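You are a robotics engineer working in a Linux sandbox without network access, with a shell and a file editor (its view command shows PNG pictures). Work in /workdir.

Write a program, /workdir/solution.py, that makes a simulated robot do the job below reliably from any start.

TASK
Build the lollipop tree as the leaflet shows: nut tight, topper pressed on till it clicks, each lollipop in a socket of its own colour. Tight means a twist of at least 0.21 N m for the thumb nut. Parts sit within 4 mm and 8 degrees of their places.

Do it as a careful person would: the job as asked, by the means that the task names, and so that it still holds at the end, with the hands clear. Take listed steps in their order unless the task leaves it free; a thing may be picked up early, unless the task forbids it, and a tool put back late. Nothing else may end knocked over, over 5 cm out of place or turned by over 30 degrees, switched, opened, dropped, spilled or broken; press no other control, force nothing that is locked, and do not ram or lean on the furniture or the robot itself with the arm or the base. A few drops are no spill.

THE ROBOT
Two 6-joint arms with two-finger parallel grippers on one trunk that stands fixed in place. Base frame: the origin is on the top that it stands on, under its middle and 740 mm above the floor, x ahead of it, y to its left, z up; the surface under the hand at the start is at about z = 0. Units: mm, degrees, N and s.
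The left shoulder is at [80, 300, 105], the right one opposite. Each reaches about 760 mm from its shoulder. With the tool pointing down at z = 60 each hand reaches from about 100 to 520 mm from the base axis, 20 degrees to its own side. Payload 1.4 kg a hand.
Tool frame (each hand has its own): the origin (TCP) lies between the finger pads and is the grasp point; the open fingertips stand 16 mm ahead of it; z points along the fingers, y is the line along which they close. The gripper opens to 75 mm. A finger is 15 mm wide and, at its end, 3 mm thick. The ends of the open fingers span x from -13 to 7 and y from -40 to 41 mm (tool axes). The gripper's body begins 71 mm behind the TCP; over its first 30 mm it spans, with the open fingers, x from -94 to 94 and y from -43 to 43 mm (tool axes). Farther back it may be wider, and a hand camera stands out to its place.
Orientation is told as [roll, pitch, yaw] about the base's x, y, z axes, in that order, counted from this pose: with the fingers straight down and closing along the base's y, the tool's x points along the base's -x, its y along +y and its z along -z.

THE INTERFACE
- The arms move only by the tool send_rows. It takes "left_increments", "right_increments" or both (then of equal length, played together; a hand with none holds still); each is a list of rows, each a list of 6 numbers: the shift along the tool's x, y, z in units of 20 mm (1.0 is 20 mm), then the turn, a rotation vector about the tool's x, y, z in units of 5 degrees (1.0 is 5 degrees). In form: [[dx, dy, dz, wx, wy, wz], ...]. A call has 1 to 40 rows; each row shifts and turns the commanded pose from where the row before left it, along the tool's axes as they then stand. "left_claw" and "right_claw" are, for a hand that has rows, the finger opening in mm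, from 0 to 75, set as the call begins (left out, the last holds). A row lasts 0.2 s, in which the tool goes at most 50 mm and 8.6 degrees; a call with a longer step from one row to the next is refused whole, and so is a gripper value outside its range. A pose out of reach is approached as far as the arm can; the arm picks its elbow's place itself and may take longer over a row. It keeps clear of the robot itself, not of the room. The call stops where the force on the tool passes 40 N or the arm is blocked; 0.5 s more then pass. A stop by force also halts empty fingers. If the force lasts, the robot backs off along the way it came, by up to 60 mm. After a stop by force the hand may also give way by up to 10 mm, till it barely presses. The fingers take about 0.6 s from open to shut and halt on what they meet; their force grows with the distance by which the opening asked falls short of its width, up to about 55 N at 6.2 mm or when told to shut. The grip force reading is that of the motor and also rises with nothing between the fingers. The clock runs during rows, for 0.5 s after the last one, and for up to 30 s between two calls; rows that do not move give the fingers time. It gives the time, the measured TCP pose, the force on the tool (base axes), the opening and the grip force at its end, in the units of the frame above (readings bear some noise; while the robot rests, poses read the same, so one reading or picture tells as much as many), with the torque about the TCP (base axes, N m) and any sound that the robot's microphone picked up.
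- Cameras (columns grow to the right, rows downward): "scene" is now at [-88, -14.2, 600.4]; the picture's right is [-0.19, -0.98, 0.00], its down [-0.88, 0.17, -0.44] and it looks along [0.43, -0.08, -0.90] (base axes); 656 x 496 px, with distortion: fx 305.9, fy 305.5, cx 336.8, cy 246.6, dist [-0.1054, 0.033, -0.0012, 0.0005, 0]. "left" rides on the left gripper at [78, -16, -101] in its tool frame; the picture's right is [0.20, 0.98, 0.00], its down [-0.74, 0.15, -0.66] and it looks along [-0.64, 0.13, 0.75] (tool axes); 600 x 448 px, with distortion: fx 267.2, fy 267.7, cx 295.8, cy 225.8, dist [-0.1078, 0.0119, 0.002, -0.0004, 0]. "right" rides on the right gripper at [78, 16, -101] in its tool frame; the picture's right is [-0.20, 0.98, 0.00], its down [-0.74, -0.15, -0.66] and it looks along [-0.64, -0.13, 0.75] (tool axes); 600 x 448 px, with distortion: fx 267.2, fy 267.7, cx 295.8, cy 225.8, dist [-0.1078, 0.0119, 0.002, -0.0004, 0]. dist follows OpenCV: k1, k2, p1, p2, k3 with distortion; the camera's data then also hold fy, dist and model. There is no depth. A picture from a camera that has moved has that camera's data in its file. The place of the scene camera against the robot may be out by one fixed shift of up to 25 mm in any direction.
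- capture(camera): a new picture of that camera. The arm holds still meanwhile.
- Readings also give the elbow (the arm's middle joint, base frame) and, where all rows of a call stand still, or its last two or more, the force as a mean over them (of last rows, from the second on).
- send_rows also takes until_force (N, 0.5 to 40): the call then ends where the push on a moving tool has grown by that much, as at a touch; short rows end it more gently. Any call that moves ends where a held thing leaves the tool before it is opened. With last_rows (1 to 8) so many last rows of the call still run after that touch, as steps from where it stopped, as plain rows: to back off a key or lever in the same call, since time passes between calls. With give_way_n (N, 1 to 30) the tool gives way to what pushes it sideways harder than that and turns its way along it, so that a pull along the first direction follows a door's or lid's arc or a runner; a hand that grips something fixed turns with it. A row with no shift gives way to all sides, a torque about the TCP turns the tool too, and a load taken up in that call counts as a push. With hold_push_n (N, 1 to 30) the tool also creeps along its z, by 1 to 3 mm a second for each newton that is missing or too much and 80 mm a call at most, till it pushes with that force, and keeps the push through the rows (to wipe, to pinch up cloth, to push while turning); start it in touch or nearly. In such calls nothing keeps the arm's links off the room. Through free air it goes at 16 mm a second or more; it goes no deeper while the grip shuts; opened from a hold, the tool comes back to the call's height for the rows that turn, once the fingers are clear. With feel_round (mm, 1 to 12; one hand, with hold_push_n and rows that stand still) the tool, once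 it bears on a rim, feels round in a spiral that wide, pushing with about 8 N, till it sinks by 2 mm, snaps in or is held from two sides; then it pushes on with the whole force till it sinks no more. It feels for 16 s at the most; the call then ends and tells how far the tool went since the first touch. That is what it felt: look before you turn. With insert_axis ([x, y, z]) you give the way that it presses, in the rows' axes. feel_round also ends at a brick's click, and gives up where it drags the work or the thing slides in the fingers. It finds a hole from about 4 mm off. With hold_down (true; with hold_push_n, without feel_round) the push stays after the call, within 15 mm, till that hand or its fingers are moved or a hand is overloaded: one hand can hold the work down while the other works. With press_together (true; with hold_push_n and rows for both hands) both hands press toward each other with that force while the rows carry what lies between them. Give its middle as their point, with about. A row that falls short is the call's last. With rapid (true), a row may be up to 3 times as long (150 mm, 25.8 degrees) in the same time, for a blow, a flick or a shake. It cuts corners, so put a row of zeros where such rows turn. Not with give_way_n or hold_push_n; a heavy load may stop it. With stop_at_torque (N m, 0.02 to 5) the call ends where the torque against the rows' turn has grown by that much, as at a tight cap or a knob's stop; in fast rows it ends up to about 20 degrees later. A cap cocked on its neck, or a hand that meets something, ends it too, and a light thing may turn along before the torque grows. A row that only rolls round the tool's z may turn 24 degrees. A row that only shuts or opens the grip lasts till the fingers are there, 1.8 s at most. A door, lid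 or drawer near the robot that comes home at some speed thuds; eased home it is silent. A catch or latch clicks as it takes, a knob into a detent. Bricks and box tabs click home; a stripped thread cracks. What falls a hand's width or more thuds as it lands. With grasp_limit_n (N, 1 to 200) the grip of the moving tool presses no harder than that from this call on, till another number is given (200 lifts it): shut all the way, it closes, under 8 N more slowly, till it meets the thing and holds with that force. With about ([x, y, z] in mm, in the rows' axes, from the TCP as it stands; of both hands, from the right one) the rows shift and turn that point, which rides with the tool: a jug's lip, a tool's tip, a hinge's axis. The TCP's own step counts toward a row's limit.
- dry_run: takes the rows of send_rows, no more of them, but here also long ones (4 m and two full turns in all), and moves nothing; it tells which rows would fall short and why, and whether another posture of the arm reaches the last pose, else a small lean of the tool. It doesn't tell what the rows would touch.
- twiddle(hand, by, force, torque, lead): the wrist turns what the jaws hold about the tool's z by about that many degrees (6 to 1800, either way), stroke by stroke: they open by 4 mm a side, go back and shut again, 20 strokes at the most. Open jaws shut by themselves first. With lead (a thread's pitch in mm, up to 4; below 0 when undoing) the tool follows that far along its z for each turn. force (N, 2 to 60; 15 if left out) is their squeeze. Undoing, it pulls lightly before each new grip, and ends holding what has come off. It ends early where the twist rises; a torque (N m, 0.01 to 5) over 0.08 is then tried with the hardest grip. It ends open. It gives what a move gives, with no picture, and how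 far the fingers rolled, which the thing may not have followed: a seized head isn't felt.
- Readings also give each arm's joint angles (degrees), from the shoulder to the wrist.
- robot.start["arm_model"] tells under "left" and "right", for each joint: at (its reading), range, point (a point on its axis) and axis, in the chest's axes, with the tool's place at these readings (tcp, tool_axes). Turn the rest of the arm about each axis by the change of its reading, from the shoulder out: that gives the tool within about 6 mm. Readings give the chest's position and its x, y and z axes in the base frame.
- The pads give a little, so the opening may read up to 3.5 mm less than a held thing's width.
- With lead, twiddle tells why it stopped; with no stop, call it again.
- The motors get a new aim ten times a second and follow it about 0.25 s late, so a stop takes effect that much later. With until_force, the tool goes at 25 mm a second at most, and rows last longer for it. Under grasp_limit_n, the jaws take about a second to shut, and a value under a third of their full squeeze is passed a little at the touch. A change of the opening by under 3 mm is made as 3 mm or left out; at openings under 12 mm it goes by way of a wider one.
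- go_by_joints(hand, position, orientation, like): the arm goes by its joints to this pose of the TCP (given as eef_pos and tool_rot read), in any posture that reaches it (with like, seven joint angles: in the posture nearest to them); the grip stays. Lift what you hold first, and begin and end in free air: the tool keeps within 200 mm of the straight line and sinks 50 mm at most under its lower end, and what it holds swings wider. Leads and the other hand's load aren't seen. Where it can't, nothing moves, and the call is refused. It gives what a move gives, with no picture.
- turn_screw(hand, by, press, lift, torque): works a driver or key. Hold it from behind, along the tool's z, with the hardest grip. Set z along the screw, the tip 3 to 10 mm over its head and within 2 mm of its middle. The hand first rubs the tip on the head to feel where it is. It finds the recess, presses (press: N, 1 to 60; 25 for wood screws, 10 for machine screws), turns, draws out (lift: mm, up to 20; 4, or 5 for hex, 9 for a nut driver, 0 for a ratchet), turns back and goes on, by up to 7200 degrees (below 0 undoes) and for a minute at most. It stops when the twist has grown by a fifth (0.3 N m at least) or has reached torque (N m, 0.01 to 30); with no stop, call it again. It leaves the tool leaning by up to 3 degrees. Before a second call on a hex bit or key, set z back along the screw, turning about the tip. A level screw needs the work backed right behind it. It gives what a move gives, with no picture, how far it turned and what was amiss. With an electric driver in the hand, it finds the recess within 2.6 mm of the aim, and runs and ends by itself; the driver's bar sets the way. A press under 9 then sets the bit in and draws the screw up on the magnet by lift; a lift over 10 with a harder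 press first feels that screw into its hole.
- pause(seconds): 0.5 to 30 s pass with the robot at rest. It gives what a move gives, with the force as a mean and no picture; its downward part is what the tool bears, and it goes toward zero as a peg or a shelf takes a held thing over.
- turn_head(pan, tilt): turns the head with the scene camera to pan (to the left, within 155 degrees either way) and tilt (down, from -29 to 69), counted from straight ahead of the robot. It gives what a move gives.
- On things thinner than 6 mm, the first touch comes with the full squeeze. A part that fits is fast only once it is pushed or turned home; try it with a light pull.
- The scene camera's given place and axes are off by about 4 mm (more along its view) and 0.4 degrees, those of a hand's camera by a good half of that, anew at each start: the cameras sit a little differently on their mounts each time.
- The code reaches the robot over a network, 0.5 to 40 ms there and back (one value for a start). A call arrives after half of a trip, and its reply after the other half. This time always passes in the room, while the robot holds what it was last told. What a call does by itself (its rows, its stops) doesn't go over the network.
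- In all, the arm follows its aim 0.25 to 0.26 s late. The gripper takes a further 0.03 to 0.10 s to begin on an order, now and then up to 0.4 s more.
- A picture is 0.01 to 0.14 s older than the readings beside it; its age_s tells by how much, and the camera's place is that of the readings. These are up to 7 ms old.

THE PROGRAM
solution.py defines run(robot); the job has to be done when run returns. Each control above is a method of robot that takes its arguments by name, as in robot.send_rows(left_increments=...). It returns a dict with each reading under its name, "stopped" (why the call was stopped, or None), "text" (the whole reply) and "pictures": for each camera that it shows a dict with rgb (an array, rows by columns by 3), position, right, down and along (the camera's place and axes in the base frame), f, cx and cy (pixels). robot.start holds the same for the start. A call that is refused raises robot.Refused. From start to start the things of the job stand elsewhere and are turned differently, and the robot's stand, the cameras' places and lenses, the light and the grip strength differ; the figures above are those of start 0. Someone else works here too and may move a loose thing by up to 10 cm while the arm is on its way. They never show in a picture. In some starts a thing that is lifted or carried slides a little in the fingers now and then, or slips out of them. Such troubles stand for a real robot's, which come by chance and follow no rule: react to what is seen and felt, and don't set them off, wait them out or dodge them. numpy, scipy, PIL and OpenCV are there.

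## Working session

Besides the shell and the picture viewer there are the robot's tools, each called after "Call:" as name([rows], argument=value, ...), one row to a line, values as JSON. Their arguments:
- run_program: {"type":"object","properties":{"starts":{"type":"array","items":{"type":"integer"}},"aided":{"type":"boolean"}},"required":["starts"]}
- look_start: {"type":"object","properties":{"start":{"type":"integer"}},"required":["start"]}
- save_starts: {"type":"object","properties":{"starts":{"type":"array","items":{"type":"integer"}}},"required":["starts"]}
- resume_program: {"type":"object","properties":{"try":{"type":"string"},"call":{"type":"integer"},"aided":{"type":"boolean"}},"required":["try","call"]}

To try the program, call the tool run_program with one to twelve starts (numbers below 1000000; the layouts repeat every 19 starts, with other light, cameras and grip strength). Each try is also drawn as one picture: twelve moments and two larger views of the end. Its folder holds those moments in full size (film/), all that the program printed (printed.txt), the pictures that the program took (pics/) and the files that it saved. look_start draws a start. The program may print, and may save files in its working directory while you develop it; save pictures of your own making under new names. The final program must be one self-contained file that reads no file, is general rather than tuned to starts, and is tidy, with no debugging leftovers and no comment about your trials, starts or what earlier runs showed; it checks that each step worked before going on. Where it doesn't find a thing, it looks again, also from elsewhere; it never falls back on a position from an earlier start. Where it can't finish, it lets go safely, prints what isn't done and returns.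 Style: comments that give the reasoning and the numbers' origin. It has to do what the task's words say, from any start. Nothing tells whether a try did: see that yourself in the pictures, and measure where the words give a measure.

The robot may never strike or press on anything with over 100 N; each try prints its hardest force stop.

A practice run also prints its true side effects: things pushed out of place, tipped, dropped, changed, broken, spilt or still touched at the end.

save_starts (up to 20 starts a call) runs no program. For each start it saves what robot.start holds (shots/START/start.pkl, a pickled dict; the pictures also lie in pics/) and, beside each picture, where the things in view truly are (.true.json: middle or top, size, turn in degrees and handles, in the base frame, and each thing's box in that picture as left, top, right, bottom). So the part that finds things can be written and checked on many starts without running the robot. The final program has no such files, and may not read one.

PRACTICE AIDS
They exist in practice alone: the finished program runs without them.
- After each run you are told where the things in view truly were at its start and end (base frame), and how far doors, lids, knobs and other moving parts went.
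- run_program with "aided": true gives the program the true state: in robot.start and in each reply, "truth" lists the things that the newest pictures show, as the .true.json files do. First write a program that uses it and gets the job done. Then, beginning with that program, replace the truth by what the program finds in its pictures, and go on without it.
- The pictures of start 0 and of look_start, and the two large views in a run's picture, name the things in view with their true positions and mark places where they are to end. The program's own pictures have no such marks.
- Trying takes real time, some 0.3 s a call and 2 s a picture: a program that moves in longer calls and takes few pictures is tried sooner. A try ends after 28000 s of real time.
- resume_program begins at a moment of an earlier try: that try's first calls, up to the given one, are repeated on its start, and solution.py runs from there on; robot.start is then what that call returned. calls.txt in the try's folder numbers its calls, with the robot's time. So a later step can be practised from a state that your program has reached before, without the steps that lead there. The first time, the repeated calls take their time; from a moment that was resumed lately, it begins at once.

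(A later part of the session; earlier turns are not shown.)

```bash
cd /workdir; cat src/30_arm.py
```

```text
# ----------------------------------------------------------------------------------------------
# Moving an arm
# ----------------------------------------------------------------------------------------------

class Trouble(Exception):
    """A step can't go on as it is."""


# About how far the hand goes (mm) for one degree of each joint.
LEVERS = np.array([8.0, 8, 7, 4.5, 3.5, 2.2])
# N m for each radian by which a joint is kept from its aim, as its readings show when it presses.
STIFFNESS = np.array([80.0, 80, 80, 10, 10, 10])


def spare(q):
    """Degrees left before the nearest joint limit; -99 where there is no such posture.

    The swing stays 10 degrees further from its end, and the wrist 90 mm off the base's axis: near
    either, two joints do the same and the controller might pick another posture than the one meant.
    """
    left = np.minimum(q - JOINT_LOW, JOINT_HIGH - q) - [0, 0, 0, 0, 10, 0]
    out = chain(q * [0, 1, 1, 1, 1, 1], 1)[4][..., 0, 3] - arm_foot(1)[0]
    return np.where(out > 90, left.min(-1), -99.0)


class Arm:
    """One arm. Poses are true ones; joint angles q are those that the motors read."""

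    def __init__(self, robot, name):
        self.robot, self.name, self.side = robot, name, 1 if name == "left" else -1
        self.forget()
        self.yaw_way = 0.0
        self.load = None  # the thing held, posed in the tool frame
        self.way_back = None  # while the hand is in a tight place: the pose and opening with which it came in
        self.q = backward(read_pose(robot.start, name), self.side)
        self.note(robot.start)
        self.aim = self.read

    def correct(self, errors):
        """Takes the truth less what is given: for the joints, the camera's pose, the foot's place and lean."""
        self.zeros, self.mount = errors[:6], errors[6:12]
        self.stand = shift(arm_foot(self.side)) @ pose_of(np.r_[errors[12:], 0]) @ shift(-arm_foot(self.side))
        self.foot = arm_foot(self.side) + errors[12:15] * [1, 1, 0]

    def forget(self):
        self.correct(np.zeros(17))
        self.doubt = 0.07  # error per mm of reach: 4 degrees, until the errors are known

    def note(self, reply):
        self.reply, self.read = reply, read_pose(reply, self.name)
        q = backward(self.read, self.side)
        if abs(q[0] - self.q[0]) > 0.2:
            self.yaw_way = np.sign(q[0] - self.q[0])
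        self.q, self.opening = q, reply[self.name + "_opening"]
        self.force, self.torque = (np.array(reply[self.name + key]) for key in ("_wrist_force", "_wrist_torque"))

    def hang(self, q):
        """What sag and the base joint's play add to the read angles."""
        return sag(q, self.side) - [YAW_PLAY * self.yaw_way, 0, 0, 0, 0, 0]

    def tool(self, q):
        return self.stand @ forward(q + self.zeros + self.hang(q), self.side)

    @property
    def pose(self):
        return self.tool(self.q)

    @property
    def held(self):
        """The held thing, posed in the base frame."""
        return self.load.at(self.pose @ self.load.pose)

    def joints(self, poses):
        q = backward(inverse(self.stand) @ poses, self.side) - self.zeros
        return q - self.hang(q)

    def balls(self, q, hand):
        middles, radii = arm_balls(q + self.zeros + self.hang(q), self.side, hand)
        return carry(self.stand, middles), radii + self.doubt * norm(middles - self.foot)

    def as_seen(self):
        middles, radii = self.balls(self.q, hand_balls(self.opening, self.side))
        return Thing("arm", list(map(ball, middles, radii)), np.eye(4), name=self.name)

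    def as_thing(self, q=None):
        """The arm in a few balls, with room to spare."""
        middles, radii = self.balls(self.q if q is None else q, hand_balls(self.opening, self.side))
        kept = []
        for middle, radius in zip(middles, np.maximum(radii, 25)):
            if all(norm(middle - other) > 25 for other, _ in kept):
                kept.append((middle, radius + 8))
        return Thing("arm", [ball(*one) for one in kept], np.eye(4))

    def play(self, aims, claw=None):
        """Sends the commanded pose through these aims; tells why it was stopped, if it was."""
        for first in range(0, len(aims), 40):
            part = np.array(aims[first:first + 40])
            steps = inverse(np.concatenate([self.aim[None], part[:-1]])) @ part
            call = {self.name + "_increments": [(step_of(s) / [20, 20, 20, 5, 5, 5]).tolist() for s in steps]}
            if claw is not None:
                call[self.name + "_claw"] = float(np.clip(claw, 0, 75))
            try:
                self.note(self.robot.send_rows(**call))
            except self.robot.Refused as refusal:
                raise Trouble(f"a move was refused: {refusal}")
            self.aim = part[-1]
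            if self.reply["stopped"] or "out of reach" in self.reply["text"]:
                self.aim = self.read  # the robot has set the commanded pose itself
            if self.load and self.opening < width_of(self.load) - 6:  # the pads give 3.5 mm at the most
                lost, self.load = self.load, None
                raise Trouble(f"the {lost.name} slipped out of the fingers")
            if self.reply["stopped"]:
                return self.reply["stopped"]
        return None

    def claw(self, opening):
        return self.play([self.aim] * 2, opening)

    def sweep(self, stations, speed=1.0):
        """Goes through these joint angles, easing in and out at each so that no corner is cut."""
        aims, a = [], backward(self.aim, self.side)
        for b in stations:
            way = forward(a + (b - a) * np.linspace(0, 1, 101)[:, None], self.side)
            turned = np.degrees(norm(Rotation.from_matrix((inverse(way[:-1]) @ way[1:])[:, :3, :3]).as_rotvec()))
            # Full speed is 40 mm or 7.5 degrees a row, safely under the limits of 50 and 8.6.
            rows = np.r_[0, np.cumsum(np.maximum(norm(np.diff(way[:, :3, 3], axis=0)) / 40, turned / 7.5) + 1e-6)]
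            n = int(np.ceil(rows[-1] / speed)) + 3
            pace = np.minimum(1, np.minimum(np.arange(n) + 1, n - np.arange(n)) / 4)
            share = np.interp(np.cumsum(pace) / pace.sum() * rows[-1], rows, np.linspace(0, 1, 101))
            aims += list(forward(a + (b - a) * share[:, None], self.side))
            a = b
        stopped = self.play(aims + aims[-1:])
        if norm((self.aim - self.read)[:3, 3]) > 10:  # in free air the tool rests within 5 mm of its aim
            self.aim = self.read
        return stopped

    def line(self, pose, mm=12.0, keep_lag=False):
        """Goes straight to a pose. With keep_lag the aim stays as far ahead of the tool as it is."""
        goal = forward(self.joints(pose), self.side)
        if keep_lag:
            goal = goal @ inverse(self.read) @ self.aim
        aims = between(self.aim, goal, mm, mm / 3) if np.isfinite(goal).all() else goal[None]
        if not spare(backward(aims, self.side)).min() > -1.5:
            raise Trouble("a straight move leaves the arm's reach")
        stopped = self.play([*aims, goal])
        if "out of reach" in self.reply["text"] and norm(self.pose[:3, 3] - pose[:3, 3]) > 4:
            raise Trouble("the arm can't get there")
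        return stopped

    def follow(self, poses):
        """Goes through poses that lie a row apart, as far as the joints' ranges allow."""
        q = self.joints(np.array([*poses, poses[-1]]))
        if not np.isfinite(q).all():
            raise Trouble("a move leaves the arm's reach")
        aims = forward(np.clip(q, JOINT_LOW, JOINT_HIGH), self.side)
        return self.play([*between(self.aim, aims[0], 6, 3), *aims[1:]])

    def settle(self, pose, point=(0, 0, 0), within=0.6, tries=4):
        """Takes up the joints' lag, till this point of the tool reads as where the pose puts it.

        That lag then stays in the commanded pose, so that moves from here start without it.
        """
        for _ in range(tries):
            off = norm(carry(pose, [point]) - carry(self.pose, [point]))[0]
            if (off < within and norm(step_of(inverse(pose) @ self.pose)[3:]) < 1) or self.line(pose, 4, True):
                break
        self.aim = self.read

    def back_out(self):
        """Takes the hand straight back out of a tight place, opening it first if it holds nothing."""
        if self.way_back:
            (pose, opening), self.way_back = self.way_back, None
            if not self.load and self.opening < opening - 2:
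                self.line(self.pose)  # it stops pressing, so that it doesn't jump as the fingers open
                self.claw(opening)
            self.line(pose, 8 if self.load else 12)

    def lead(self, q, force, points):
        """By how much each joint's aim has to lead to press with a force (N, base axes) at points.

        The wrist is far softer than the arm, so an aim straight beyond the work would push askew.
        """
        torques = [np.sum(np.cross(points - F[..., :3, 3], force) * F[..., :3, axis], -1)
                   for F, axis in zip(chain(q, self.side), JOINT_AXES)]
        return np.degrees(np.stack(torques, -1) / 1000 / STIFFNESS)

    def press(self, rest, force, point):
        """Presses with a force at a point of the tool, over what it does with the aim rest."""
        q = backward(rest, self.side) + self.lead(self.q, force, carry(self.read, [point])[0])
        aim = forward(np.clip(q, JOINT_LOW, JOINT_HIGH), self.side)
        return self.play([*between(self.aim, aim, 8, 2), aim, aim])


class Space:
    """Where an arm, with this opening and this load, is clear of the table and of these things."""

    TABLE_BONUS = 3.0  # the table's height is known better than any thing's place

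    def __init__(self, arm, things, opening=None, load=None):
        self.arm, self.obstacles = arm, Obstacles(things)
        self.hand = hand_balls(arm.opening if opening is None else opening, arm.side)
        if load is not None:
            self.hand = np.r_[self.hand, load_balls(load)]
        self.rng = np.random.default_rng(0)

    def gap(self, q):
        if not len(q):
            return np.zeros(0)
        middles, radii = self.arm.balls(q, self.hand)
        table = (middles[..., 2] - radii).min(1) + self.TABLE_BONUS
        own = (norm(middles[:, 10::4, None] - middles[:, None, :3]) - radii[..., 10::4, None] - radii[..., None, :3])
        return np.min([self.obstacles.gap(middles, radii), table, own.min((1, 2)) + 15], 0)

    def way_gap(self, ways, wanted=True):
        """The least gap along each way (any array of lists of poses); -99 where the arm can't follow it.

        Near a joint's limit, less of the gap is counted: there the tool can't be steered freely.
        """
        q = self.arm.joints(ways)
        left = spare(q).min(-1)
        gap, good = np.full(left.shape, -99.0), (left > 1.5) & wanted
        for step in np.moveaxis(q, -2, 0):
            gap[good] = np.minimum(np.where(gap[good] > -99, gap[good], 3 * left[good]), self.gap(step[good]))
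            good = good & (gap > -3)
        return gap

    def route(self, goal, margin=14.0):
        """Stations from the present posture to the goal: straight, or by two random trees."""
        ends = np.array([np.clip(self.arm.q, JOINT_LOW, JOINT_HIGH), goal])
        end_gaps, end_spare = self.gap(ends), min(2.0, spare(ends).min() - 0.1)

        def free(a, b):
            q = a + (b - a) * np.linspace(0, 1, 2 + int(norm((b - a) * LEVERS) / 12))[:, None]
            # The ends may lie close to things; the margin grows from what they have.
            wanted = (end_gaps - 1 + 0.08 * norm((q[:, None] - ends) * LEVERS)).min(1)
            return (spare(q) >= end_spare).all() and (self.gap(q) >= np.minimum(margin, wanted)).all()

        if free(*ends):
            return [goal]
        trees = [[[ends[0]]], [[ends[1]]]]
        for attempt in range(900):
            own, other = trees[attempt % 2], trees[1 - attempt % 2]
            toward = own[self.rng.integers(len(own))][-1] + self.rng.normal(size=6) / LEVERS * self.rng.choice([40, 100, 220])
            toward[1] -= self.rng.uniform(0, 15)  # a raised shoulder is clear of most things
            branch = min(own, key=lambda path: norm((path[-1] - toward) * LEVERS))
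            if not free(branch[-1], toward):
                continue
            own.append(branch + [toward])
            nearest = min(other, key=lambda path: norm((path[-1] - toward) * LEVERS))
            if free(toward, nearest[-1]):
                path = (own[-1] + nearest[::-1])[::1 if own is trees[0] else -1]
                stations, i = [], 0
                while i < len(path) - 1:
                    i = next(j for j in range(len(path) - 1, i, -1) if j == i + 1 or free(path[i], path[j]))
                    stations.append(path[i])
                return stations
        raise Trouble("no clear way for the arm")

    def go(self, goal):
        # A held thing is carried at 60 % of the full speed, which keeps it from creeping in the pads.
        if self.arm.sweep(self.route(goal), 0.6 if self.arm.load else 1.0):
            raise Trouble("the arm met something on its way")


def load_balls(load):
    """Balls (in the tool frame) that cover a held thing."""
    balls = []
    for solid in load.solids:
        length, r = solid.half[2], solid.extent[0]
        if solid.skin:
            local = [(0, 0, 0, r)]
        elif r < 8:
            local = [(0, 0, z, r) for z in np.linspace(r - length, length - r, 2 + int(length / 4))]
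        else:
            local = [(*p, 2) for z in np.linspace(2 - length, length - 2, 1 + int(length / 4))
                     for p in ring(r - 2, z, 6 + int(r / 2))] + [(0, 0, 2 - length, 2)]
        local = np.array(local, float)
        balls.append(np.c_[carry(load.pose @ solid.pose, local[:, :3]), local[:, 3]])
    return np.concatenate(balls)
```

```bash
cd /workdir; cat src/40_camera.py src/50_parts.py src/60_fitting.py
```

```text
# ----------------------------------------------------------------------------------------------
# Cameras
# ----------------------------------------------------------------------------------------------

class Lens:
    """A camera's optics, with OpenCV's distortion. Points are in the camera's frame."""

    def __init__(self, picture):
        self.focus = np.array([picture["f"], picture["fy"]])
        self.middle = np.array([picture["cx"], picture["cy"]])
        self.dist = np.array(picture["dist"], float)
        self.size = np.array(picture["rgb"].shape[1::-1])

    def pixels(self, points):
        depth = points[..., 2]
        x, y = points[..., 0] / np.maximum(depth, 1e-3), points[..., 1] / np.maximum(depth, 1e-3)
        k1, k2, p1, p2, _ = self.dist
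        rr = x * x + y * y
        radial = 1 + (k1 + k2 * np.minimum(rr, 3)) * np.minimum(rr, 3)  # the formula folds back outside the picture
        bent = np.stack([x * radial + 2 * p1 * x * y + p2 * (rr + 2 * x * x),
                         y * radial + p1 * (rr + 2 * y * y) + 2 * p2 * x * y], -1)
        return np.where((depth > 1)[..., None], np.clip(bent * self.focus + self.middle, -9e3, 9e3), -9e3)

    def rays(self, pixels):
        flat = ((np.asarray(pixels, float) - self.middle) / self.focus).reshape(-1, 1, 2)
        flat = cv2.undistortPointsIter(flat, np.eye(3), self.dist, None, None, (cv2.TERM_CRITERIA_COUNT, 20, 0))
        return unit(np.c_[flat[:, 0], np.ones(len(flat))]).reshape(np.shape(pixels)[:-1] + (3,))


def sample(image, pixels, smooth=True):
    """The image's values at any array of pixels; zero outside it."""
    flat = pixels.reshape(-1, 2).astype(np.float32)
    padded = np.r_[flat, np.zeros((-len(flat) % 1024 or 1024, 2), np.float32)].reshape(-1, 1024, 2)
    values = cv2.remap(image, padded, None, cv2.INTER_LINEAR if smooth else cv2.INTER_NEAREST)
    return values.reshape((-1,) + image.shape[2:])[:len(flat)].reshape(pixels.shape[:-1] + image.shape[2:])


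def unhidden(lens, mount, opening, pad):
    """The part of a hand camera's picture that the hand itself leaves free."""
    fingers = [[(x, s * (opening / 2 + y), z) for z, back, thick in rows for x in (back, 6.5) for y in (0, thick)]
               for s in (-1, 1) for rows in zip(FINGER, FINGER[1:])]
    body = [(x, y, z) for x in (-94, -40, 8) for y in np.linspace(-52, 52, 5) for z in (-58, -95)]
    hidden = np.zeros(lens.size[::-1], np.uint8)
    for piece in fingers + [body]:
        cv2.fillConvexPoly(hidden, cv2.convexHull(lens.pixels(carry(inverse(mount), piece)).round().astype(np.int32)), 1)
    return 1 - cv2.dilate(hidden, cv2.getStructuringElement(cv2.MORPH_ELLIPSE, (2 * pad + 1,) * 2))


class View:
    """A picture and where its camera stood. Its owner is an arm or the head."""

    def __init__(self, picture, owner):
        self.rgb, self.lens, self.owner = picture["rgb"], Lens(picture), owner
        self.given = frame(picture["position"], picture["along"], picture["right"])
        self.on_hand = isinstance(owner, Arm)
        if self.on_hand:
            self.q, self.opening = owner.q + owner.hang(owner.q), owner.opening
            self.given = inverse(owner.read) @ self.given
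        self.correct()

    def correct(self):
        """Places the camera by what is known of its errors by now."""
        self.pose = self.mount = mounted(self.given, self.owner.mount)
        self.free = np.ones(self.rgb.shape[:2], np.uint8)
        if self.on_hand:
            self.tool = self.owner.stand @ forward(self.q + self.owner.zeros, self.owner.side)
            self.pose = self.tool @ self.mount
            # 5 mm of unknown mount move the fingers' image by 14 px.
            self.free = unhidden(self.lens, self.mount, self.opening, 16 if self.owner.doubt else 3)
        self.free[:2] = self.free[-2:] = self.free[:, :2] = self.free[:, -2:] = 0

    @property
    def eye(self):
        return self.pose[:3, 3]

    def pixels(self, points):
        return self.lens.pixels((points - self.eye) @ self.pose[:3, :3])

    def rays(self, pixels):
        return self.lens.rays(pixels) @ self.pose[:3, :3].T

    def scale(self, point):
        """Pixels to the millimetre at a point."""
        return self.lens.focus[0] / norm(point - self.eye)

    def sees(self, points):
        return sample(self.free, self.pixels(np.asarray(points, float)), False) > 0

    def colours(self, points):
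        return sample(self.rgb, self.pixels(points)).astype(np.float32)


class Head:
    """The head with the scene camera."""

    name = "scene"

    def __init__(self, robot):
        self.robot, self.mount = robot, np.zeros(6)

    def look(self, pan):
        self.robot.turn_head(pan=float(pan), tilt=55)  # at this tilt the table's whole depth is in the picture
        return View(self.robot.capture(camera="scene")["pictures"]["scene"], self)


def snap(arm):
    arm.last_view = View(arm.robot.capture(camera=arm.name)["pictures"][arm.name], arm)
    return arm.last_view


def mounted(given, error):
    return shift(error[:3]) @ given @ pose_of(np.r_[0, 0, 0, error[3:]])


# ----------------------------------------------------------------------------------------------
# The kit. Sizes (mm) were measured in calibrated pictures of the parts.
# ----------------------------------------------------------------------------------------------

STALKED = ("lollipop", "topper")
HEIGHTS = {"base": 22, "short sleeve": 22, "large tier": 15.5, "long sleeve": 45.5, "small tier": 15.5, "nut": 13.5}
CHAMFER, SHOULDER, STUD_TOP = 112, 119.5, 150.5  # heights on the post
STACK_TOP = sum(HEIGHTS.values()) - HEIGHTS["nut"]
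THREAD_TOP, PITCH = 128, 1.25  # over its thread the stud is plain, and the nut slides
TOPPER_DEPTH = 8.5  # how far it goes onto the stud
SOCKET_LENGTH, SOCKET_DEPTH = 25, 21
RACK_TOP = 25


def lollipop(colour):
    """Head, twist of the wrapper, stick. Its origin is the head's middle; z runs down the stick."""
    solids = [ball((0, 0, 0), 12.6, colour), rod(12 * Z, 22.3 * Z, 2.5, colour, 5.3), rod(22.3 * Z, 77.2 * Z, 1.9, "white")]
    return Thing("lollipop", solids, colour=colour, name=colour + " lollipop")


def topper():
    """Ball, stem and foot, with axes like a lollipop's."""
    solids = [ball((0, 0, 0), 19.5, "pink"), rod(19 * Z, 36 * Z, 4.8, "white"), rod(36 * Z, 41 * Z, 4.8, "white", 8),
              rod(41 * Z, 52.3 * Z, 8, "white", 12.6)]
    return Thing("topper", solids, colour="pink")


def sleeve(kind):
    return Thing(kind, [rod(0 * Z, HEIGHTS[kind] * Z, 14, "red")], colour="red")


def nut():
    return Thing("nut", [rod(0 * Z, HEIGHTS["nut"] * Z, 15.9, "brass")], colour="brass")


def tier(kind):
    """Hub, disc and sockets, which lean out by 16 degrees. The hole's long side lies along x."""
    radius, colours = (82, ("red", "yellow") * 4) if kind == "large tier" else (52, ("green", "purple", "orange") * 2)
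    solids = [rod(3.5 * Z, HEIGHTS[kind] * Z, 13.5), rod(0 * Z, 3.5 * Z, radius, "white")]
    for k, colour in enumerate(colours):
        place = turn(2, 360 * k / len(colours)) @ shift((radius - 12, 0, 3.5)) @ turn(1, 16)
        solids.append(rod(*carry(place, [0 * Z, SOCKET_LENGTH * Z]), 5.9, colour))
    return Thing(kind, solids, colour="white")


def base():
    """Disc, its rise, the post (which mirrors the disc, so has no outline), its chamfer and the stud."""
    chamfer = block(shift(Z * (CHAMFER + SHOULDER) / 2), (16, 10, SHOULDER - CHAMFER), "steel")
    chamfer.corners[chamfer.corners[:, 2] > CHAMFER + 1, 0] *= 9 / 16
    solids = [rod(0 * Z, 11 * Z, 74.6, "red"), rod(11 * Z, HEIGHTS["base"] * Z, 70, None, 14),
              block(shift(Z * CHAMFER / 2), (16, 10, CHAMFER)), chamfer, rod(SHOULDER * Z, STUD_TOP * Z, 3.9)]
    return Thing("base", solids, colour="red")


def rack(length):
    return Thing("rack", [block(shift(RACK_TOP / 2 * Z), (length, 90, RACK_TOP), "pine")], colour="pine", name=f"{length} mm rack")


def leaflet():
    """The sheet, from its lower edge, and the wedge behind it."""
    solids = [block(turn(1, 22.4) @ shift((2, 0, 146)), (4, 420, 292), "white"), block(shift((90, 0, 60)), (80, 420, 120))]
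    return Thing("leaflet", solids, colour="white")


def length_of(thing):
    """From the ball's middle to the other end."""
    return thing.solids[-1].pose[2, 3] + thing.solids[-1].half[2]


def middle_of(thing):
    """The middle of the solid by which it is taken."""
    return (thing.pose @ thing.solids[0].pose)[:3, 3]


def end_of(thing):
    """The middle of the end that goes into or onto its place."""
    return thing.place + thing.axis * (length_of(thing) if thing.kind in STALKED else 0)


def width_of(thing):
    return 2 * thing.solids[0].extent[0]


# ----------------------------------------------------------------------------------------------
# Laying a thing's shape over pictures
# ----------------------------------------------------------------------------------------------

# Each colour as a stretch in the plane of log(red / green) and log(green / blue), from its look in
# glare to its look in shade, and half the stretch's width. Lights and cameras shift it by 0.06.
COLOURS = {"red": ((0.65, 0.02), (1.6, 0.3), 0.24), "orange": ((0.68, 0.7), (0.72, 1.6), 0.2),
           "yellow": ((0.15, 0.85), (0.2, 1.9), 0.2), "brass": ((0.26, 0.9), (0.42, 1.7), 0.24),
           "green": ((-0.45, 0.55), (-0.8, 1.05), 0.24), "purple": ((0.25, -0.35), (0.6, -0.9), 0.2),
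           "pink": ((0.5, -0.24), (0.85, -0.26), 0.18), "wood": ((0.16, 0.18), (0.34, 0.42), 0.12),
           "white": ((0.0, 0.0), (0.06, 0.1), 0.17), "pine": ((0.26, 0.42), (0.45, 0.65), 0.13)}


def tint(rgb):
    logs = np.log(rgb.astype(np.float32) + 6)  # the 6 keeps the grain of dark pixels from counting as colour
    return logs[..., 0] - logs[..., 1], logs[..., 1] - logs[..., 2]


def likeness(tints, colour):
    """From 0 to 1, how well tints match a colour."""
    (a, b), (far_a, far_b), width = COLOURS[colour]
    a, b, da, db = tints[0] - a, tints[1] - b, far_a - a, far_b - b
    along = np.clip((a * da + b * db) / (da * da + db * db), 0, 1)
    return np.clip(2 - 1.5 * np.hypot(a - along * da, b - along * db) / width, 0, 1)


def contrast(inside, outside, colour):
    """From 0 to 1, how much two colours look like the two sides of the edge of a thing of this colour."""
    if colour == "steel":  # it has any look but that of the red base behind it
        return contrast(outside, inside, "red")
    own = likeness(tint(inside), colour)
    if colour in ("white", "pine"):  # pale things differ from the table more in brightness than in tint
        channel = 2 if colour == "white" else 1
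        return own * np.clip(np.log((inside[..., channel] + 6) / (outside[..., channel] + 6)) / 0.3, 0, 1)
    return np.clip(own - likeness(tint(outside), colour), 0, 1)


def outline(solid, eye, spacing):
    """Points on a solid's outline as seen from the eye, with outward directions; in the thing's frame."""
    middle = solid.pose[:3, 3]
    ahead, distance = unit(middle - eye), norm(middle - eye)
    across = np.array(square_to(ahead))
    if solid.corners is None:
        n = max(12, int(2 * np.pi * solid.skin / spacing))
        out, lean = ring(1, 0, n)[:, :2] @ across, solid.skin / distance
        return middle + solid.skin * (out * np.sqrt(1 - lean**2) - ahead * lean), out
    rays = solid.corners - eye
    flat = rays @ across.T / np.maximum(rays @ ahead, 1)[:, None] * distance
    hull = cv2.convexHull(flat.astype(np.float32), returnPoints=False)[:, 0]
    hull = np.r_[hull, hull[0]]
    length = np.r_[0, np.cumsum(norm(np.diff(flat[hull], axis=0)))]
    n = int(np.clip(length[-1] / spacing, 12, 70))
    where = np.interp((np.arange(n) + 0.5) / n * length[-1], length, np.arange(len(hull)))
    a, b = solid.corners[hull[where.astype(int)]], solid.corners[hull[where.astype(int) + 1]]
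    points = a + (b - a) * (where % 1)[:, None]
    out = unit(np.cross(b - a, points - eye))
    return points, out * np.sign(np.sum(out * (points - middle), 1))[:, None]


def hidden(points, view, things):
    """For each point, whether one of the things stands between it and the camera. Its own arm is in view.free."""
    steps, rays = np.r_[1.5:20:2.5, 20:70:5, 70:260:9], view.eye - points
    way = points[:, None] + unit(rays)[:, None] * np.minimum(steps, norm(rays)[:, None])[..., None]
    low, high, covered = way.min((0, 1)), way.max((0, 1)), np.zeros(len(points), bool)
    for thing in things:
        a, b = thing.bounds()
        if thing.name != view.owner.name and (a < high).all() and (b > low).all():
            covered |= (thing.distance(way) < -0.2).any(1)
    return covered


class Edges:
    """A thing's outline in one view, and where the picture shows an edge near each point of it."""

    def __init__(self, thing, view, reach, others):
        self.view, eye = view, carry(inverse(thing.pose), [view.eye])[0]
        scale = view.scale(thing.place)
        pieces = [(k, *outline(solid, eye, max(1.5, 2.5 / scale))) for k, solid in enumerate(thing.solids) if solid.colour]
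        solid = np.concatenate([np.full(len(points), k) for k, points, _ in pieces])
        points, out = (np.concatenate([piece[k] for piece in pieces]) for k in (1, 2))
        placed, beside = carry(thing.pose, points), carry(thing.pose, points + 0.5 * out)
        shown = view.sees(placed)
        if shown.any():
            shown[shown] = ~hidden(beside[shown], view, [thing, *others])
        self.solid, self.points = solid[shown], points[shown]
        pixels = view.pixels(placed[shown])
        tangent = unit(view.pixels(placed + np.cross(beside - placed, unit(placed - view.eye)))[shown] - pixels)
        self.normal = tangent[:, ::-1] * [1, -1]
        self.normal *= np.sign(np.sum(self.normal * (view.pixels(beside[shown]) - pixels), 1))[:, None]
        self.pixels, self.strength = pixels, np.zeros(len(pixels))
        if len(pixels):
            self.search(thing, max(1.5, reach * scale), scale)

    def search(self, thing, reach, scale):
        """Colours are read every half pixel across the outline, and compared 2 px to either side."""
        n = int(np.ceil(2 * reach))
        offsets = np.arange(-n - 4, n + 5) / 2
        across = self.pixels[:, None] + self.normal[:, None] * offsets[:, None]
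        rgb, free = sample(self.view.rgb, across).astype(np.float32), sample(self.view.free, across, False)
        inside, outside, score = rgb[:, :-8].copy(), rgb[:, 8:], np.zeros((len(rgb), 2 * n + 1))
        for k in np.unique(self.solid):
            solid, mine = thing.solids[k], self.solid == k
            if solid.corners is not None and solid.radius and solid.radius * scale < 2.5:
                inside[mine] = rgb[mine, 2:-6]  # a thin rod is narrower than that
            score[mine] = contrast(inside[mine], outside[mine], solid.colour)
        # The edge lies where the colour changes fastest from the inner one to the outer one.
        slope = np.sum((rgb[:, 3:-5] - rgb[:, 5:-3]) * unit(inside - outside), -1)
        score *= free[:, :-8] * free[:, 8:]
        best = (score * np.sqrt(np.maximum(slope, 0)) / (1 + (offsets[4:-4] / reach) ** 2 / 2)).argmax(1)
        rows = np.arange(len(rgb))
        way = unit(inside[rows, best] - outside[rows, best])
        near = best[:, None] + np.arange(1, 8)
        drop = np.maximum(-np.diff(np.sum(rgb[rows[:, None], near] * way[:, None], -1)), 0) ** 2 + 1e-6
        found = np.sum(drop * (offsets[near[:, :-1]] + 0.25), 1) / drop.sum(1)
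        self.pixels = self.pixels + self.normal * found[:, None]
        self.strength = score[rows, best] * np.clip(slope[rows, best] / 6, 0, 1)

    def misses(self, pose):
        return np.sum((self.view.pixels(carry(pose, self.points)) - self.pixels) * self.normal, 1)


class Fit:
    """The pose at which a thing's outline best meets the edges in some views.

    spread tells how far the present pose may be out: mm along and degrees about the given axes,
    through the thing's origin. share is, for each solid, the part of its visible outline that was
    found, and count the number of outline points that it rests on.
    """

    def __init__(self, thing, views, spread, reaches=(5, 2.5, 1.2), others=(), axes=np.eye(4)):
        about = shift(thing.place) @ frame(np.zeros(3), axes[:3, 2], axes[:3, 0])
        rest, spread, x = inverse(about) @ thing.pose, np.array(spread, float), np.zeros(6)

        def posed(x):
            return about @ pose_of(x * spread) @ rest

        for reach in reaches:
            edges = [Edges(thing.at(posed(x)), view, reach, others) for view in views]

            def misses(x):
                pose = posed(x)
                return np.concatenate([np.zeros(0)] + [e.misses(pose) for e in edges])

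            strength = np.concatenate([np.zeros(0)] + [e.strength for e in edges])
            # Neighbouring points share their errors, so a view counts as 25 of them at the most.
            weight = np.concatenate([np.zeros(0)] + [e.strength * min(1, 5 / np.sqrt(e.strength.sum() + 1)) for e in edges])
            wide = np.concatenate([np.zeros(0)] + [np.full(len(e.points), reach * e.view.scale(thing.place)) for e in edges])
            for narrowing in (0.6, 0.35, 0.2):
                tolerance = np.maximum(0.5, wide * narrowing)
                trust = weight / tolerance / np.sqrt(1 + (misses(x) / tolerance) ** 2)
                x, covariance = least_squares(lambda x: np.r_[trust * misses(x), x], x, 1)
        self.pose, self.doubt = posed(x), np.sqrt(np.diag(covariance)) * spread
        solid = np.concatenate([np.zeros(0, int)] + [e.solid for e in edges])
        self.count = np.bincount(solid, minlength=len(thing.solids))
        met = (strength > 0.3) & (np.abs(misses(x)) < np.maximum(1.0, 0.6 * wide))
        self.share = np.bincount(solid, met, len(thing.solids)) / np.maximum(self.count, 1)
        self.quality, self.edges = met.sum() / max(len(met), 1), edges
```

```bash
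cd /workdir; cat src/65_finding.py src/68_calibration.py
```

```text
# ----------------------------------------------------------------------------------------------
# Finding things
# ----------------------------------------------------------------------------------------------

CELL = 4.0
# Cells over all that the arms can reach, and somewhat more.
GRID = np.stack(np.meshgrid(np.arange(-200, 900, CELL), np.arange(-1000, 1000, CELL), [0.0], indexing="ij"), -1)[:, :, 0]

# How far a first guess may be out (see Fit), for a thing that rests on the table and for any other.
RESTING, LOOSE = (6, 6, 0.3, 0.2, 0.2, 6), (6, 6, 6, 6, 6, 6)


def table_colour(view):
    """The median colour of the table's wood in a view."""
    rgb = view.rgb[::6, ::6][view.free[::6, ::6] > 0]
    wood = rgb[(likeness(tint(rgb), "wood") > 0.5) & (rgb[:, 0] > 45)]
    return np.median(wood if len(wood) > 50 else rgb, 0)


def stands_out(rgb, tints, colour, table):
    """From 0 to 1, how much pixels look like this colour rather than like the table."""
    if colour == "white":  # twice the wood's blue in the same light, and a third more in a shadow
        return likeness(tints, colour) * np.clip(np.log((rgb[..., 2] + 6) / (table[2] + 6)) / 0.25 - 1, 0, 1)
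    if colour == "pine":  # yellower than the table by 0.2, and lighter
        yellower = np.clip((tints[1] - tint(table)[1]) / 0.1 - 0.4, 0, 1)
        return yellower * (tints[0] > 0.15) * (tints[1] < 0.75) * np.clip(rgb[..., 1] / table[1] * 3 - 2.2, 0, 1)
    return likeness(tints, colour)


def from_above(views, colours, z):
    """For each colour a map of the cells at this height: the share of the views that show it there."""
    points, weights = (GRID + Z * z).astype(np.float32), np.full(GRID.shape[:2], 0.02, np.float32)
    maps = np.zeros((len(colours),) + GRID.shape[:2], np.float32)
    for view in views:
        rays = points - view.eye.astype(np.float32)
        pixels = view.lens.pixels(rays @ view.pose[:3, :3].astype(np.float32))
        shown = sample(view.free, pixels, False) > 0
        weight = unit(rays[shown])[:, 2] ** 2  # a flat view is easily blocked
        rgb = sample(view.rgb, pixels[shown]).astype(np.float32)
        tints, table = tint(rgb), table_colour(view)
        weights[shown] += weight
        for colour, share in zip(colours, maps):
            share[shown] += weight * stands_out(rgb, tints, colour, table)
    return maps / weights


def stencil(half, radius, yaw=0.0, rim=12.0):
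    """A filter that answers 1 to a rounded rectangle with nothing of its colour in a rim round it."""
    n = int((norm(half) + radius + rim) / CELL) + 1
    cells = np.stack(np.meshgrid(*[np.arange(-n, n + 1) * CELL] * 2, [0.0], indexing="ij"), -1)[:, :, 0]
    out = Solid(turn(2, yaw), (*half, 1e4), radius, 0, None).distance(cells)
    inside, round_it = out < 0, (out > CELL) & (out < CELL + rim)
    return (inside / inside.sum() - round_it / round_it.sum()).astype(np.float32)


def best_place(shares, half, radius=0.0, yaws=(0,), rim=12.0, allowed=True):
    """The score and pose at which a map looks most like a rounded rectangle."""
    best = (-1.0, None)
    for yaw in yaws:
        scores = cv2.filter2D(shares, -1, stencil(half, radius, yaw, rim), borderType=cv2.BORDER_CONSTANT) * allowed
        cell = np.unravel_index(scores.argmax(), scores.shape)
        if scores[cell] > best[0]:
            best = (scores[cell], shift(GRID[cell]) @ turn(2, yaw))
    return best


def nearest_views(views, point, most=6):
    shown = [view for view in views if view.sees(point)]
    return sorted(shown, key=lambda view: -view.scale(point) * np.sqrt(max(unit(view.eye - point)[2], 0)))[:most]


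def turn_by_sockets(tier, views, most):
    """The tier turned about its axis, by so many degrees at most, till its sockets' colours match the pictures."""
    yaws = np.arange(-most, most, 2.0)
    scores = np.zeros(len(yaws))
    for socket, view in product(tier.solids[2:], views):
        middles = carry(tier.pose @ turn(2, yaws), [socket.pose[:3, 3]])[:, 0]
        scores += likeness(tint(view.colours(middles)), socket.colour)
    return tier.at(tier.pose @ turn(2, yaws[ndimage.gaussian_filter1d(scores, 2, mode="wrap").argmax()]))


def sphere_of_directions(n):
    k = np.arange(n) + 0.5
    z = 1 - 2 * k / n
    return heading(k * 137.508) * np.sqrt(1 - z * z)[:, None] + Z * z[:, None]


DIRECTIONS = sphere_of_directions(7000)  # 2.4 degrees apart: 3 mm at a stick's end


def stick_scores(thing, views, directions):
    """How well a white stick (or the topper's stem and foot) shows along each direction from the ball."""
    last = thing.solids[-1]
    along = np.linspace(26, length_of(thing) - 4, 8)
    scores = np.zeros(len(directions))
    for view in views:
        size = 2 * int((last.radius + 4) * view.scale(thing.place)) + 3
        blue = np.log(view.rgb[..., 2].astype(np.float32) + 6)
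        ridge = cv2.morphologyEx(blue, cv2.MORPH_TOPHAT, np.ones((size, size), np.uint8))
        white = np.clip(ridge / 0.5, 0, 1) * likeness(tint(view.rgb), "white") * view.free
        points = thing.place + directions[:, None] * along[:, None]
        # Seen end on, a stick would be no more than the ball's own band or glint.
        clear = norm(np.cross(points - thing.place, unit(thing.place - view.eye))) > thing.solids[0].skin + 2
        scores += (sample(white.astype(np.float32), view.pixels(points)) * clear).mean(1)
        if thing.kind == "lollipop":
            scores += 0.3 * likeness(tint(view.colours(thing.place + 20 * directions)), thing.colour)
    return scores / len(views)


def laid_flat(thing):
    """The pose in which a thing would rest on the table, with its place and heading as they are."""
    if thing.kind not in STALKED:
        return shift(thing.place * [1, 1, 0]) @ turn(2, bearing(thing.pose[:3, 0]))
    # It lies on the band round its ball, which stands 0.5 mm proud, and on its other end.
    last, height = thing.solids[-1], thing.solids[0].skin + 0.5
    dip = np.degrees(np.arcsin((height - last.radius - last.flare) / length_of(thing)))
    return shift([*thing.place[:2], height]) @ turn(2, bearing(thing.axis)) @ turn(1, 90 + dip)


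def rests(thing):
    flat = laid_flat(thing)
    return abs(flat[2, 3] - thing.place[2]) < 4 and angle(flat[:3, 2], thing.axis) < 5


def fit_stalked(thing, views, others):
    """Fits a lollipop or the topper, of which only the ball's place is roughly known."""
    radius = thing.solids[0].skin
    low = thing.place[2] < radius + 7
    alone = Thing("ball", thing.solids[:1], shift([*thing.place[:2], radius + 0.5]) if low else thing.pose)
    fit = Fit(alone, views, (6, 6, 1 if low else 12, 1, 1, 1), (6, 2), others)
    if fit.quality < 0.2:
        return fit
    thing = thing.at(fit.pose)
    tip = thing.place[2] + DIRECTIONS[:, 2] * length_of(thing) - thing.solids[-1].extent[0] * (thing.place[2] < 40)
    directions, tip = DIRECTIONS[(tip > -4) & (tip < 50)], tip[(tip > -4) & (tip < 50)]
    axis = directions[(stick_scores(thing, views, directions) + 0.05 * (tip < 3)).argmax()]
    # The white band halves the ball, and the half that was found may be either.
    fits = [refit(thing.at(frame(thing.place + axis * along * radius, axis, square_to(axis)[0])), views, others, (3.5, 1.5))
            for along in (0, -0.7, 0.7)]
    return max(fits, key=lambda fit: belief(thing, fit))


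def fit_stalk(thing, views, others):
    """The pose of a lollipop or the topper that is known to a few millimetres and 30 degrees, and how sure it is.

    On the tree a white stalk shows against white, lighter or darker. So the ball is placed by its
    colour, and the stalk is then swung about it till both its sides lie on edges of any kind.
    """
    fit = Fit(Thing("ball", thing.solids[:1], thing.pose), views, (3, 3, 3, 1, 1, 1), (6, 2.5, 1.2), others)
    place, axis = fit.pose[:3, 3], thing.axis
    along = np.linspace(thing.solids[0].skin + 4, length_of(thing) - 1, 24)
    radius = -np.min([solid.distance(Z * along[:, None] + 30 * X) for solid in thing.solids[1:]], 0)[:, None] + 30
    shown = [~hidden(place + axis * along[:, None], view, others) for view in views]
    for step, n, width in ((1.0, 30, 1.2), (0.2, 9, 0.6)):  # degrees, steps to either side, mm to either side of an edge
        swings = np.tan(np.radians(step * (np.indices((2 * n + 1,) * 2).reshape(2, -1).T - n)))
        directions, edges = unit(axis + swings @ np.array(square_to(axis))), 0
        for view, free in zip(views, shown):
            middles, across = place + directions[:, None] * along[:, None], unit(np.cross(directions, place - view.eye))[:, None]
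            sides = [np.clip(norm(np.log((view.colours(middles + side * across * (radius - width)) + 6)
                                         / (view.colours(middles + side * across * (radius + width)) + 6))) / 0.3, 0, 1)
                     for side in (-1, 1)]
            edges = edges + ((np.minimum(*sides) + np.mean(sides, 0)) / 2 * free * view.sees(middles)).sum(1)
        edges = edges / max(np.sum(shown), 12)
        # What the views leave open stays as it was known.
        scores = edges - 0.03 * np.log1p((angle(directions, thing.axis) / 2) ** 2)
        weights = np.maximum(scores - scores.max() + 0.02, 0) * (angle(directions, directions[scores.argmax()]) < 2)
        axis = unit(weights @ directions)
    return frame(place, axis, thing.pose[:3, 0]), min(fit.quality / 0.7, edges[scores.argmax()])


def refit(thing, views, others, reaches=(5, 2.5, 1.2)):
    """Fits a thing from near its pose, held to the table if it rests on that."""
    if not rests(thing):
        fit = Fit(thing, views, (4, 4, 2, 3, 3, 5), reaches, others)
        if not rests(thing.at(fit.pose)):
            return fit
        thing = thing.at(fit.pose)
    return Fit(thing.at(laid_flat(thing)), views, RESTING, reaches, others)


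def belief(thing, fit):
    """From 0 to 1. A ball alone doesn't make a lollipop, nor a white disc a tier."""
    if fit.count.sum() < 12:
        return 0.0
    if thing.kind in STALKED:
        # The white band takes a fifth of the ball's outline.
        return np.sqrt(min(1, fit.share[0] / 0.8) * fit.share[-1]) if len(fit.share) > 1 else 0.0
    if "tier" in thing.kind:
        return np.average(fit.share[2:], weights=fit.count[2:] + 1e-3)
    return fit.quality


def find_large(thing, views, known, allowed):
    """Looks for the base, a tier, a rack or the leaflet; gives it posed, or None.

    A thing that has a pose is sought at that height, and turned about as it was.
    """
    was = np.eye(4) if thing.pose is None else shift(-thing.place * [1, 1, 0]) @ thing.pose
    solid = next(solid for solid in thing.solids if solid.colour)
    for other in known:
        if other.kind in ("base", "large tier", "small tier", "rack"):
            allowed = allowed & (norm((GRID - other.place)[..., :2]) > 70)
    if thing.kind == "leaflet":
        # Its front edge is the line where white begins; further back its image spreads out.
        white = from_above(views, ["white"], 0)[0]
        rising = np.maximum(white - np.roll(ndimage.maximum_filter1d(white, 3, axis=0), 4, axis=0), 0)
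        score, pose = best_place(rising, (6, solid.half[1]), yaws=range(-20, 21, 2), allowed=allowed)
        pose = pose @ shift((-5, 0, 0))
    else:
        shares = from_above(views, [thing.colour], was[2, 3] + 2 * solid.half[2])[0]
        yaws = range(0, 180, 6) if thing.kind == "rack" else [0]
        score, pose = best_place(shares, solid.half[:2], solid.radius, yaws, allowed=allowed)
    if score < 0.2:
        return None
    most, thing = 90 if thing.pose is None else 44, thing.at(pose @ was)
    views = nearest_views(views, thing.place + 10 * Z, 8)
    if "tier" in thing.kind:
        thing = turn_by_sockets(thing, views, most)
    fit = refit(thing, views, known, (8, 4, 2))
    if belief(thing, fit) > 0.3:
        return thing.at(fit.pose)
    return thing if score > 0.3 else None  # before the cameras are calibrated, only the map agrees


def find_small(wanted, views, known, allowed, heights=(13, 38, 60, 84)):
    """Looks for lollipops, sleeves, the nut and the topper; gives those found, the surest first.

    The heights are those of a head that lies, leans on a rack, or stands in one.
    """
    colours = sorted({"yellow" if thing.colour == "brass" else thing.colour for thing in wanted})
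    leads = []
    for z in heights:
        for colour, shares in zip(colours, from_above(views, colours, z)):
            scores = cv2.filter2D(shares, -1, stencil((0, 0), 18 if colour == "pink" else 12.5, rim=8)) * allowed
            peaks = (scores > 0.22) & (scores == ndimage.maximum_filter(scores, 5))
            leads += [(score, colour, point + Z * z) for score, point in zip(scores[peaks], GRID[peaks])]
    found = []
    for score, colour, point in sorted(leads, key=lambda lead: -lead[0] - 0.15 * (lead[2][2] < 20)):
        others, near = known + [thing for _, thing in found], nearest_views(views, point)
        # Colour that known things of that colour account for is no lead.
        alike = [Thing("", solids, thing.pose) for thing in others
                 for solids in [[s for s in thing.solids if s.colour == colour or s.colour == "brass" == thing.colour]] if solids]
        rays = [point + unit(point - view.eye) * np.arange(-110, 111, 5.0)[:, None] for view in near]
        if not near or np.mean([any(thing.distance(ray).min() < 4 for thing in alike) for ray in rays]) > 0.6:
            continue
        guesses = []
        for thing in {t.name: t for t in wanted if t.colour == colour or (t.colour, colour) == ("brass", "yellow")}.values():
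            if thing.kind in STALKED:
                fits = [fit_stalked(thing.at(shift(point)), near, others)]
                if 0.15 < belief(thing, fits[0]) < 0.6 and point[2] < 20:  # it may have rolled between the pictures
                    fit = fit_stalked(thing.at(shift(point)), near[:1], others)
                    fits += [fit] * int(belief(thing, fit) > 0.75 and rests(thing.at(fit.pose)))
            else:
                fits = [refit(thing.at(shift(point * [1, 1, 0])), near, others, (8, 3, 1.2))] if point[2] < 40 else []
            guesses += [(belief(thing, fit), thing.at(fit.pose)) for fit in fits]
        guesses = [guess for guess in guesses if guess[0] > 0.45 and all(
            other.distance(middle_of(guess[1])) > 3 for other in others if other.kind != "rack")]
        if guesses:
            found.append(max(guesses, key=lambda guess: guess[0]))
    return sorted(found, key=lambda guess: -guess[0])


# ----------------------------------------------------------------------------------------------
# Finding the robot's own errors
# ----------------------------------------------------------------------------------------------

def ray_misses(first, second, a, b):
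    """For rays a and b from the camera poses first and second, two angles: by which they fail to
    meet, and by which they fail to meet on the table."""
    a, b = np.einsum("...ij,...j->...i", first[..., :3, :3], a), np.einsum("...ij,...j->...i", second[..., :3, :3], b)
    apart, normal = first[..., :3, 3] - second[..., :3, 3], np.cross(a, b)
    skew = np.sum(normal * apart, 1) / np.hypot(norm(np.cross(a, apart)), norm(np.cross(b, apart)))
    grounded = unit(apart - a * first[..., 2, 3:] / np.minimum(a[:, 2:], -0.05))
    return skew, np.sum(np.cross(b, grounded) * unit(normal), 1) / 2


def common_features(views):
    """Spots of wood grain and print that two views share: rows of both views' numbers, a weight and two rays."""
    sift, found = cv2.SIFT_create(900, contrastThreshold=0.012, enable_precise_upscale=True), []
    for view in views:
        spots, looks = sift.detectAndCompute(cv2.cvtColor(view.rgb, cv2.COLOR_RGB2GRAY), view.free)
        if len(spots) < 2:
            raise Trouble("a camera shows nothing")
        found.append((view.lens.rays([spot.pt for spot in spots]), np.sqrt(looks / looks.sum(1, keepdims=True))))
    rows = []
    for i, j in combinations(range(len(views)), 2):
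        unlike = 1 - found[i][1] @ found[j][1].T
        best = unlike.argmin(1)
        two_best = np.partition(unlike, 1, axis=1)
        a, b = found[i][0], found[j][0][best]
        # A match has to stand out from the next best, and agree with the readings within 7 degrees.
        good = (two_best[:, 0] < 0.6 * two_best[:, 1]) & (np.abs(ray_misses(views[i].pose, views[j].pose, a, b)[0]) < 0.12)
        a, b = a[good], b[good]
        if len(a) < 12:
            continue
        _, fitting = cv2.findEssentialMat(a[:, :2] / a[:, 2:], b[:, :2] / b[:, 2:], np.eye(3), cv2.RANSAC, 0.99, 0.004, 60)
        n = 0 if fitting is None else np.count_nonzero(fitting)
        if n >= 12:  # no pair of views counts for more than 25 spots: they share its cameras' errors
            keep = np.flatnonzero(fitting)[::1 + n // 60]
            rows.append(np.c_[np.tile([i, j, min(1, np.sqrt(25 / len(keep)))], (len(a), 1)), a, b][keep])
    if not rows:
        raise Trouble("the pictures have nothing in common")
    return np.concatenate(rows)


class Calibration:
    """The errors of both arms and of the three cameras, as a set of views tells them."""

    # How large they may be, by the robot's description. For each arm: the joints' zeros (degrees),
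    # its camera's place (mm) and turn (degrees), its foot's place and lean; then the head's camera.
    SPREAD = np.array(([2.5] * 6 + [2.5] * 3 + [0.3] * 3 + [8, 8, 3, 0.3, 0.6]) * 2 + [15] * 3 + [0.4] * 3)

    def __init__(self, arms, head, views):
        self.arms, self.head, self.views = arms, head, list(views)
        self.x, self.features = np.zeros(len(self.SPREAD)), common_features(views)

    def cameras(self, x):
        """The poses of all views under these errors, which the arms and the head keep."""
        errors, given = x * self.SPREAD, np.array([view.given for view in self.views])
        self.head.mount = errors[-6:]
        poses = mounted(given, self.head.mount)
        for arm, own in zip(self.arms, np.split(errors[:-6], 2)):
            arm.correct(own)
            mine = [view.owner is arm for view in self.views]
            q = np.array([view.q for view in self.views if view.owner is arm])
            poses[mine] = arm.stand @ forward(q + arm.zeros, arm.side) @ mounted(given[mine], arm.mount)
        return poses

    def spot_misses(self, cameras):
        """Two rays to one spot have to meet, and those to wood grain have to meet at z = 0 (px)."""
        first, second = cameras[self.features[:, :2].T.astype(int)]
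        misses = ray_misses(first, second, self.features[:, 3:6], self.features[:, 6:])
        return np.concatenate(misses) * self.views[0].lens.focus[0]

    def spot_weights(self, tolerance):
        skew, height = np.split(self.spot_misses(self.cameras(self.x)) / tolerance, 2)
        trust = self.features[:, 2] / np.sqrt(1 + skew**2) / tolerance
        return np.r_[trust, trust / (1 + height**2) * (tolerance < 3)]

    def apply(self):
        self.cameras(self.x)
        for arm in self.arms:
            arm.doubt = 0.0
        for view in self.views:
            view.correct()

    def by_spots(self):
        """A first answer, which needs no knowledge of the things; tells how far rays still miss (px)."""
        for tolerance in (20, 10, 5, 2.5, 1.5, 1, 1, 0.7, 0.7):  # px; false matches fade out as it shrinks
            weights = self.spot_weights(tolerance)
            self.x, _ = least_squares(lambda x: np.r_[weights * self.spot_misses(self.cameras(x)), x], self.x, 1)
        self.apply()
        return np.median(np.abs(self.spot_misses(self.cameras(self.x))[:len(self.features)]))

    def by_things(self, things, reaches):
        """Moves the errors and the things together till all outlines meet; tells how far they miss (px)."""
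        n = len(self.x)
        for reach in reaches:
            seen = [(k, i, Edges(thing, view, reach, ())) for k, thing in enumerate(things)
                    for i, view in enumerate(self.views) if view.sees(thing.place) and view.scale(thing.place) > 0.38]
            rows = np.concatenate([
                np.c_[np.tile([k, i, reach * e.view.scale(things[k].place)], (len(e.points), 1)),
                      e.strength * min(1, 4 / np.sqrt(e.strength.sum())), e.points, e.pixels, e.normal][e.strength > 0.2]
                for k, i, e in seen if e.strength.sum() > 5])
            which, where = rows[:, :2].T.astype(int)
            wide, weight, points, pixels, normals = rows[:, 2], rows[:, 3], rows[:, 4:7], rows[:, 7:9], rows[:, 9:]
            lenses = {view.owner: view.lens for view in self.views}
            shown_by = [np.array([view.owner is owner for view in self.views])[where] for owner in lenses]
            free = np.array([(30, 30, 0.1, 0.1, 0.1, 30) if rests(thing) else [30] * 6 for thing in things])
            starts = [laid_flat(thing) if rests(thing) else thing.pose for thing in things]

            def posed(y):
                return np.array([mounted_about(pose, step) for pose, step in zip(starts, y * free)])

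            def misses(cameras, poses):
                local, found = carry((inverse(cameras)[:, None] @ poses)[where, which], points[:, None])[:, 0], pixels.copy()
                for lens, mine in zip(lenses.values(), shown_by):
                    found[mine] = lens.pixels(local[mine])
                return np.r_[np.sum((found - pixels) * normals, 1), self.spot_misses(cameras)]

            y = np.zeros((len(things), 6))
            for narrowing in (0.6, 0.3):
                cameras, poses, tolerance = self.cameras(self.x), posed(y), np.maximum(0.5, wide * narrowing)
                r = misses(cameras, poses)
                trust = np.r_[weight / np.hypot(tolerance, r[:len(rows)]), self.spot_weights(max(0.7, reach / 3))]
                J = np.zeros((len(r), n + y.size), np.float32)
                for j in range(n):
                    J[:, j] = (misses(self.cameras(self.x + 1e-3 * np.eye(n)[j]), poses) - r) / 1e-3 * trust
                for j in range(6):  # a point hangs on one thing alone, so all things can be nudged at once
                    slope = (misses(cameras, posed(y + 1e-4 * np.eye(6)[j])) - r) / 1e-4 * trust
                    J[np.arange(len(rows)), n + 6 * which + j] = slope[:len(rows)]
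                J = csr_matrix(J).astype(float)
                change = np.linalg.solve((J.T @ J).toarray() + np.eye(n + y.size), J.T @ (trust * r) + np.r_[self.x, y.ravel()])
                self.x, y = self.x - change[:n], y - change[n:].reshape(-1, 6)
            for thing, pose in zip(things, posed(y)):
                thing.pose = pose
            self.apply()
        return np.median(np.abs(misses(self.cameras(self.x), posed(y))[:len(rows)]))
```

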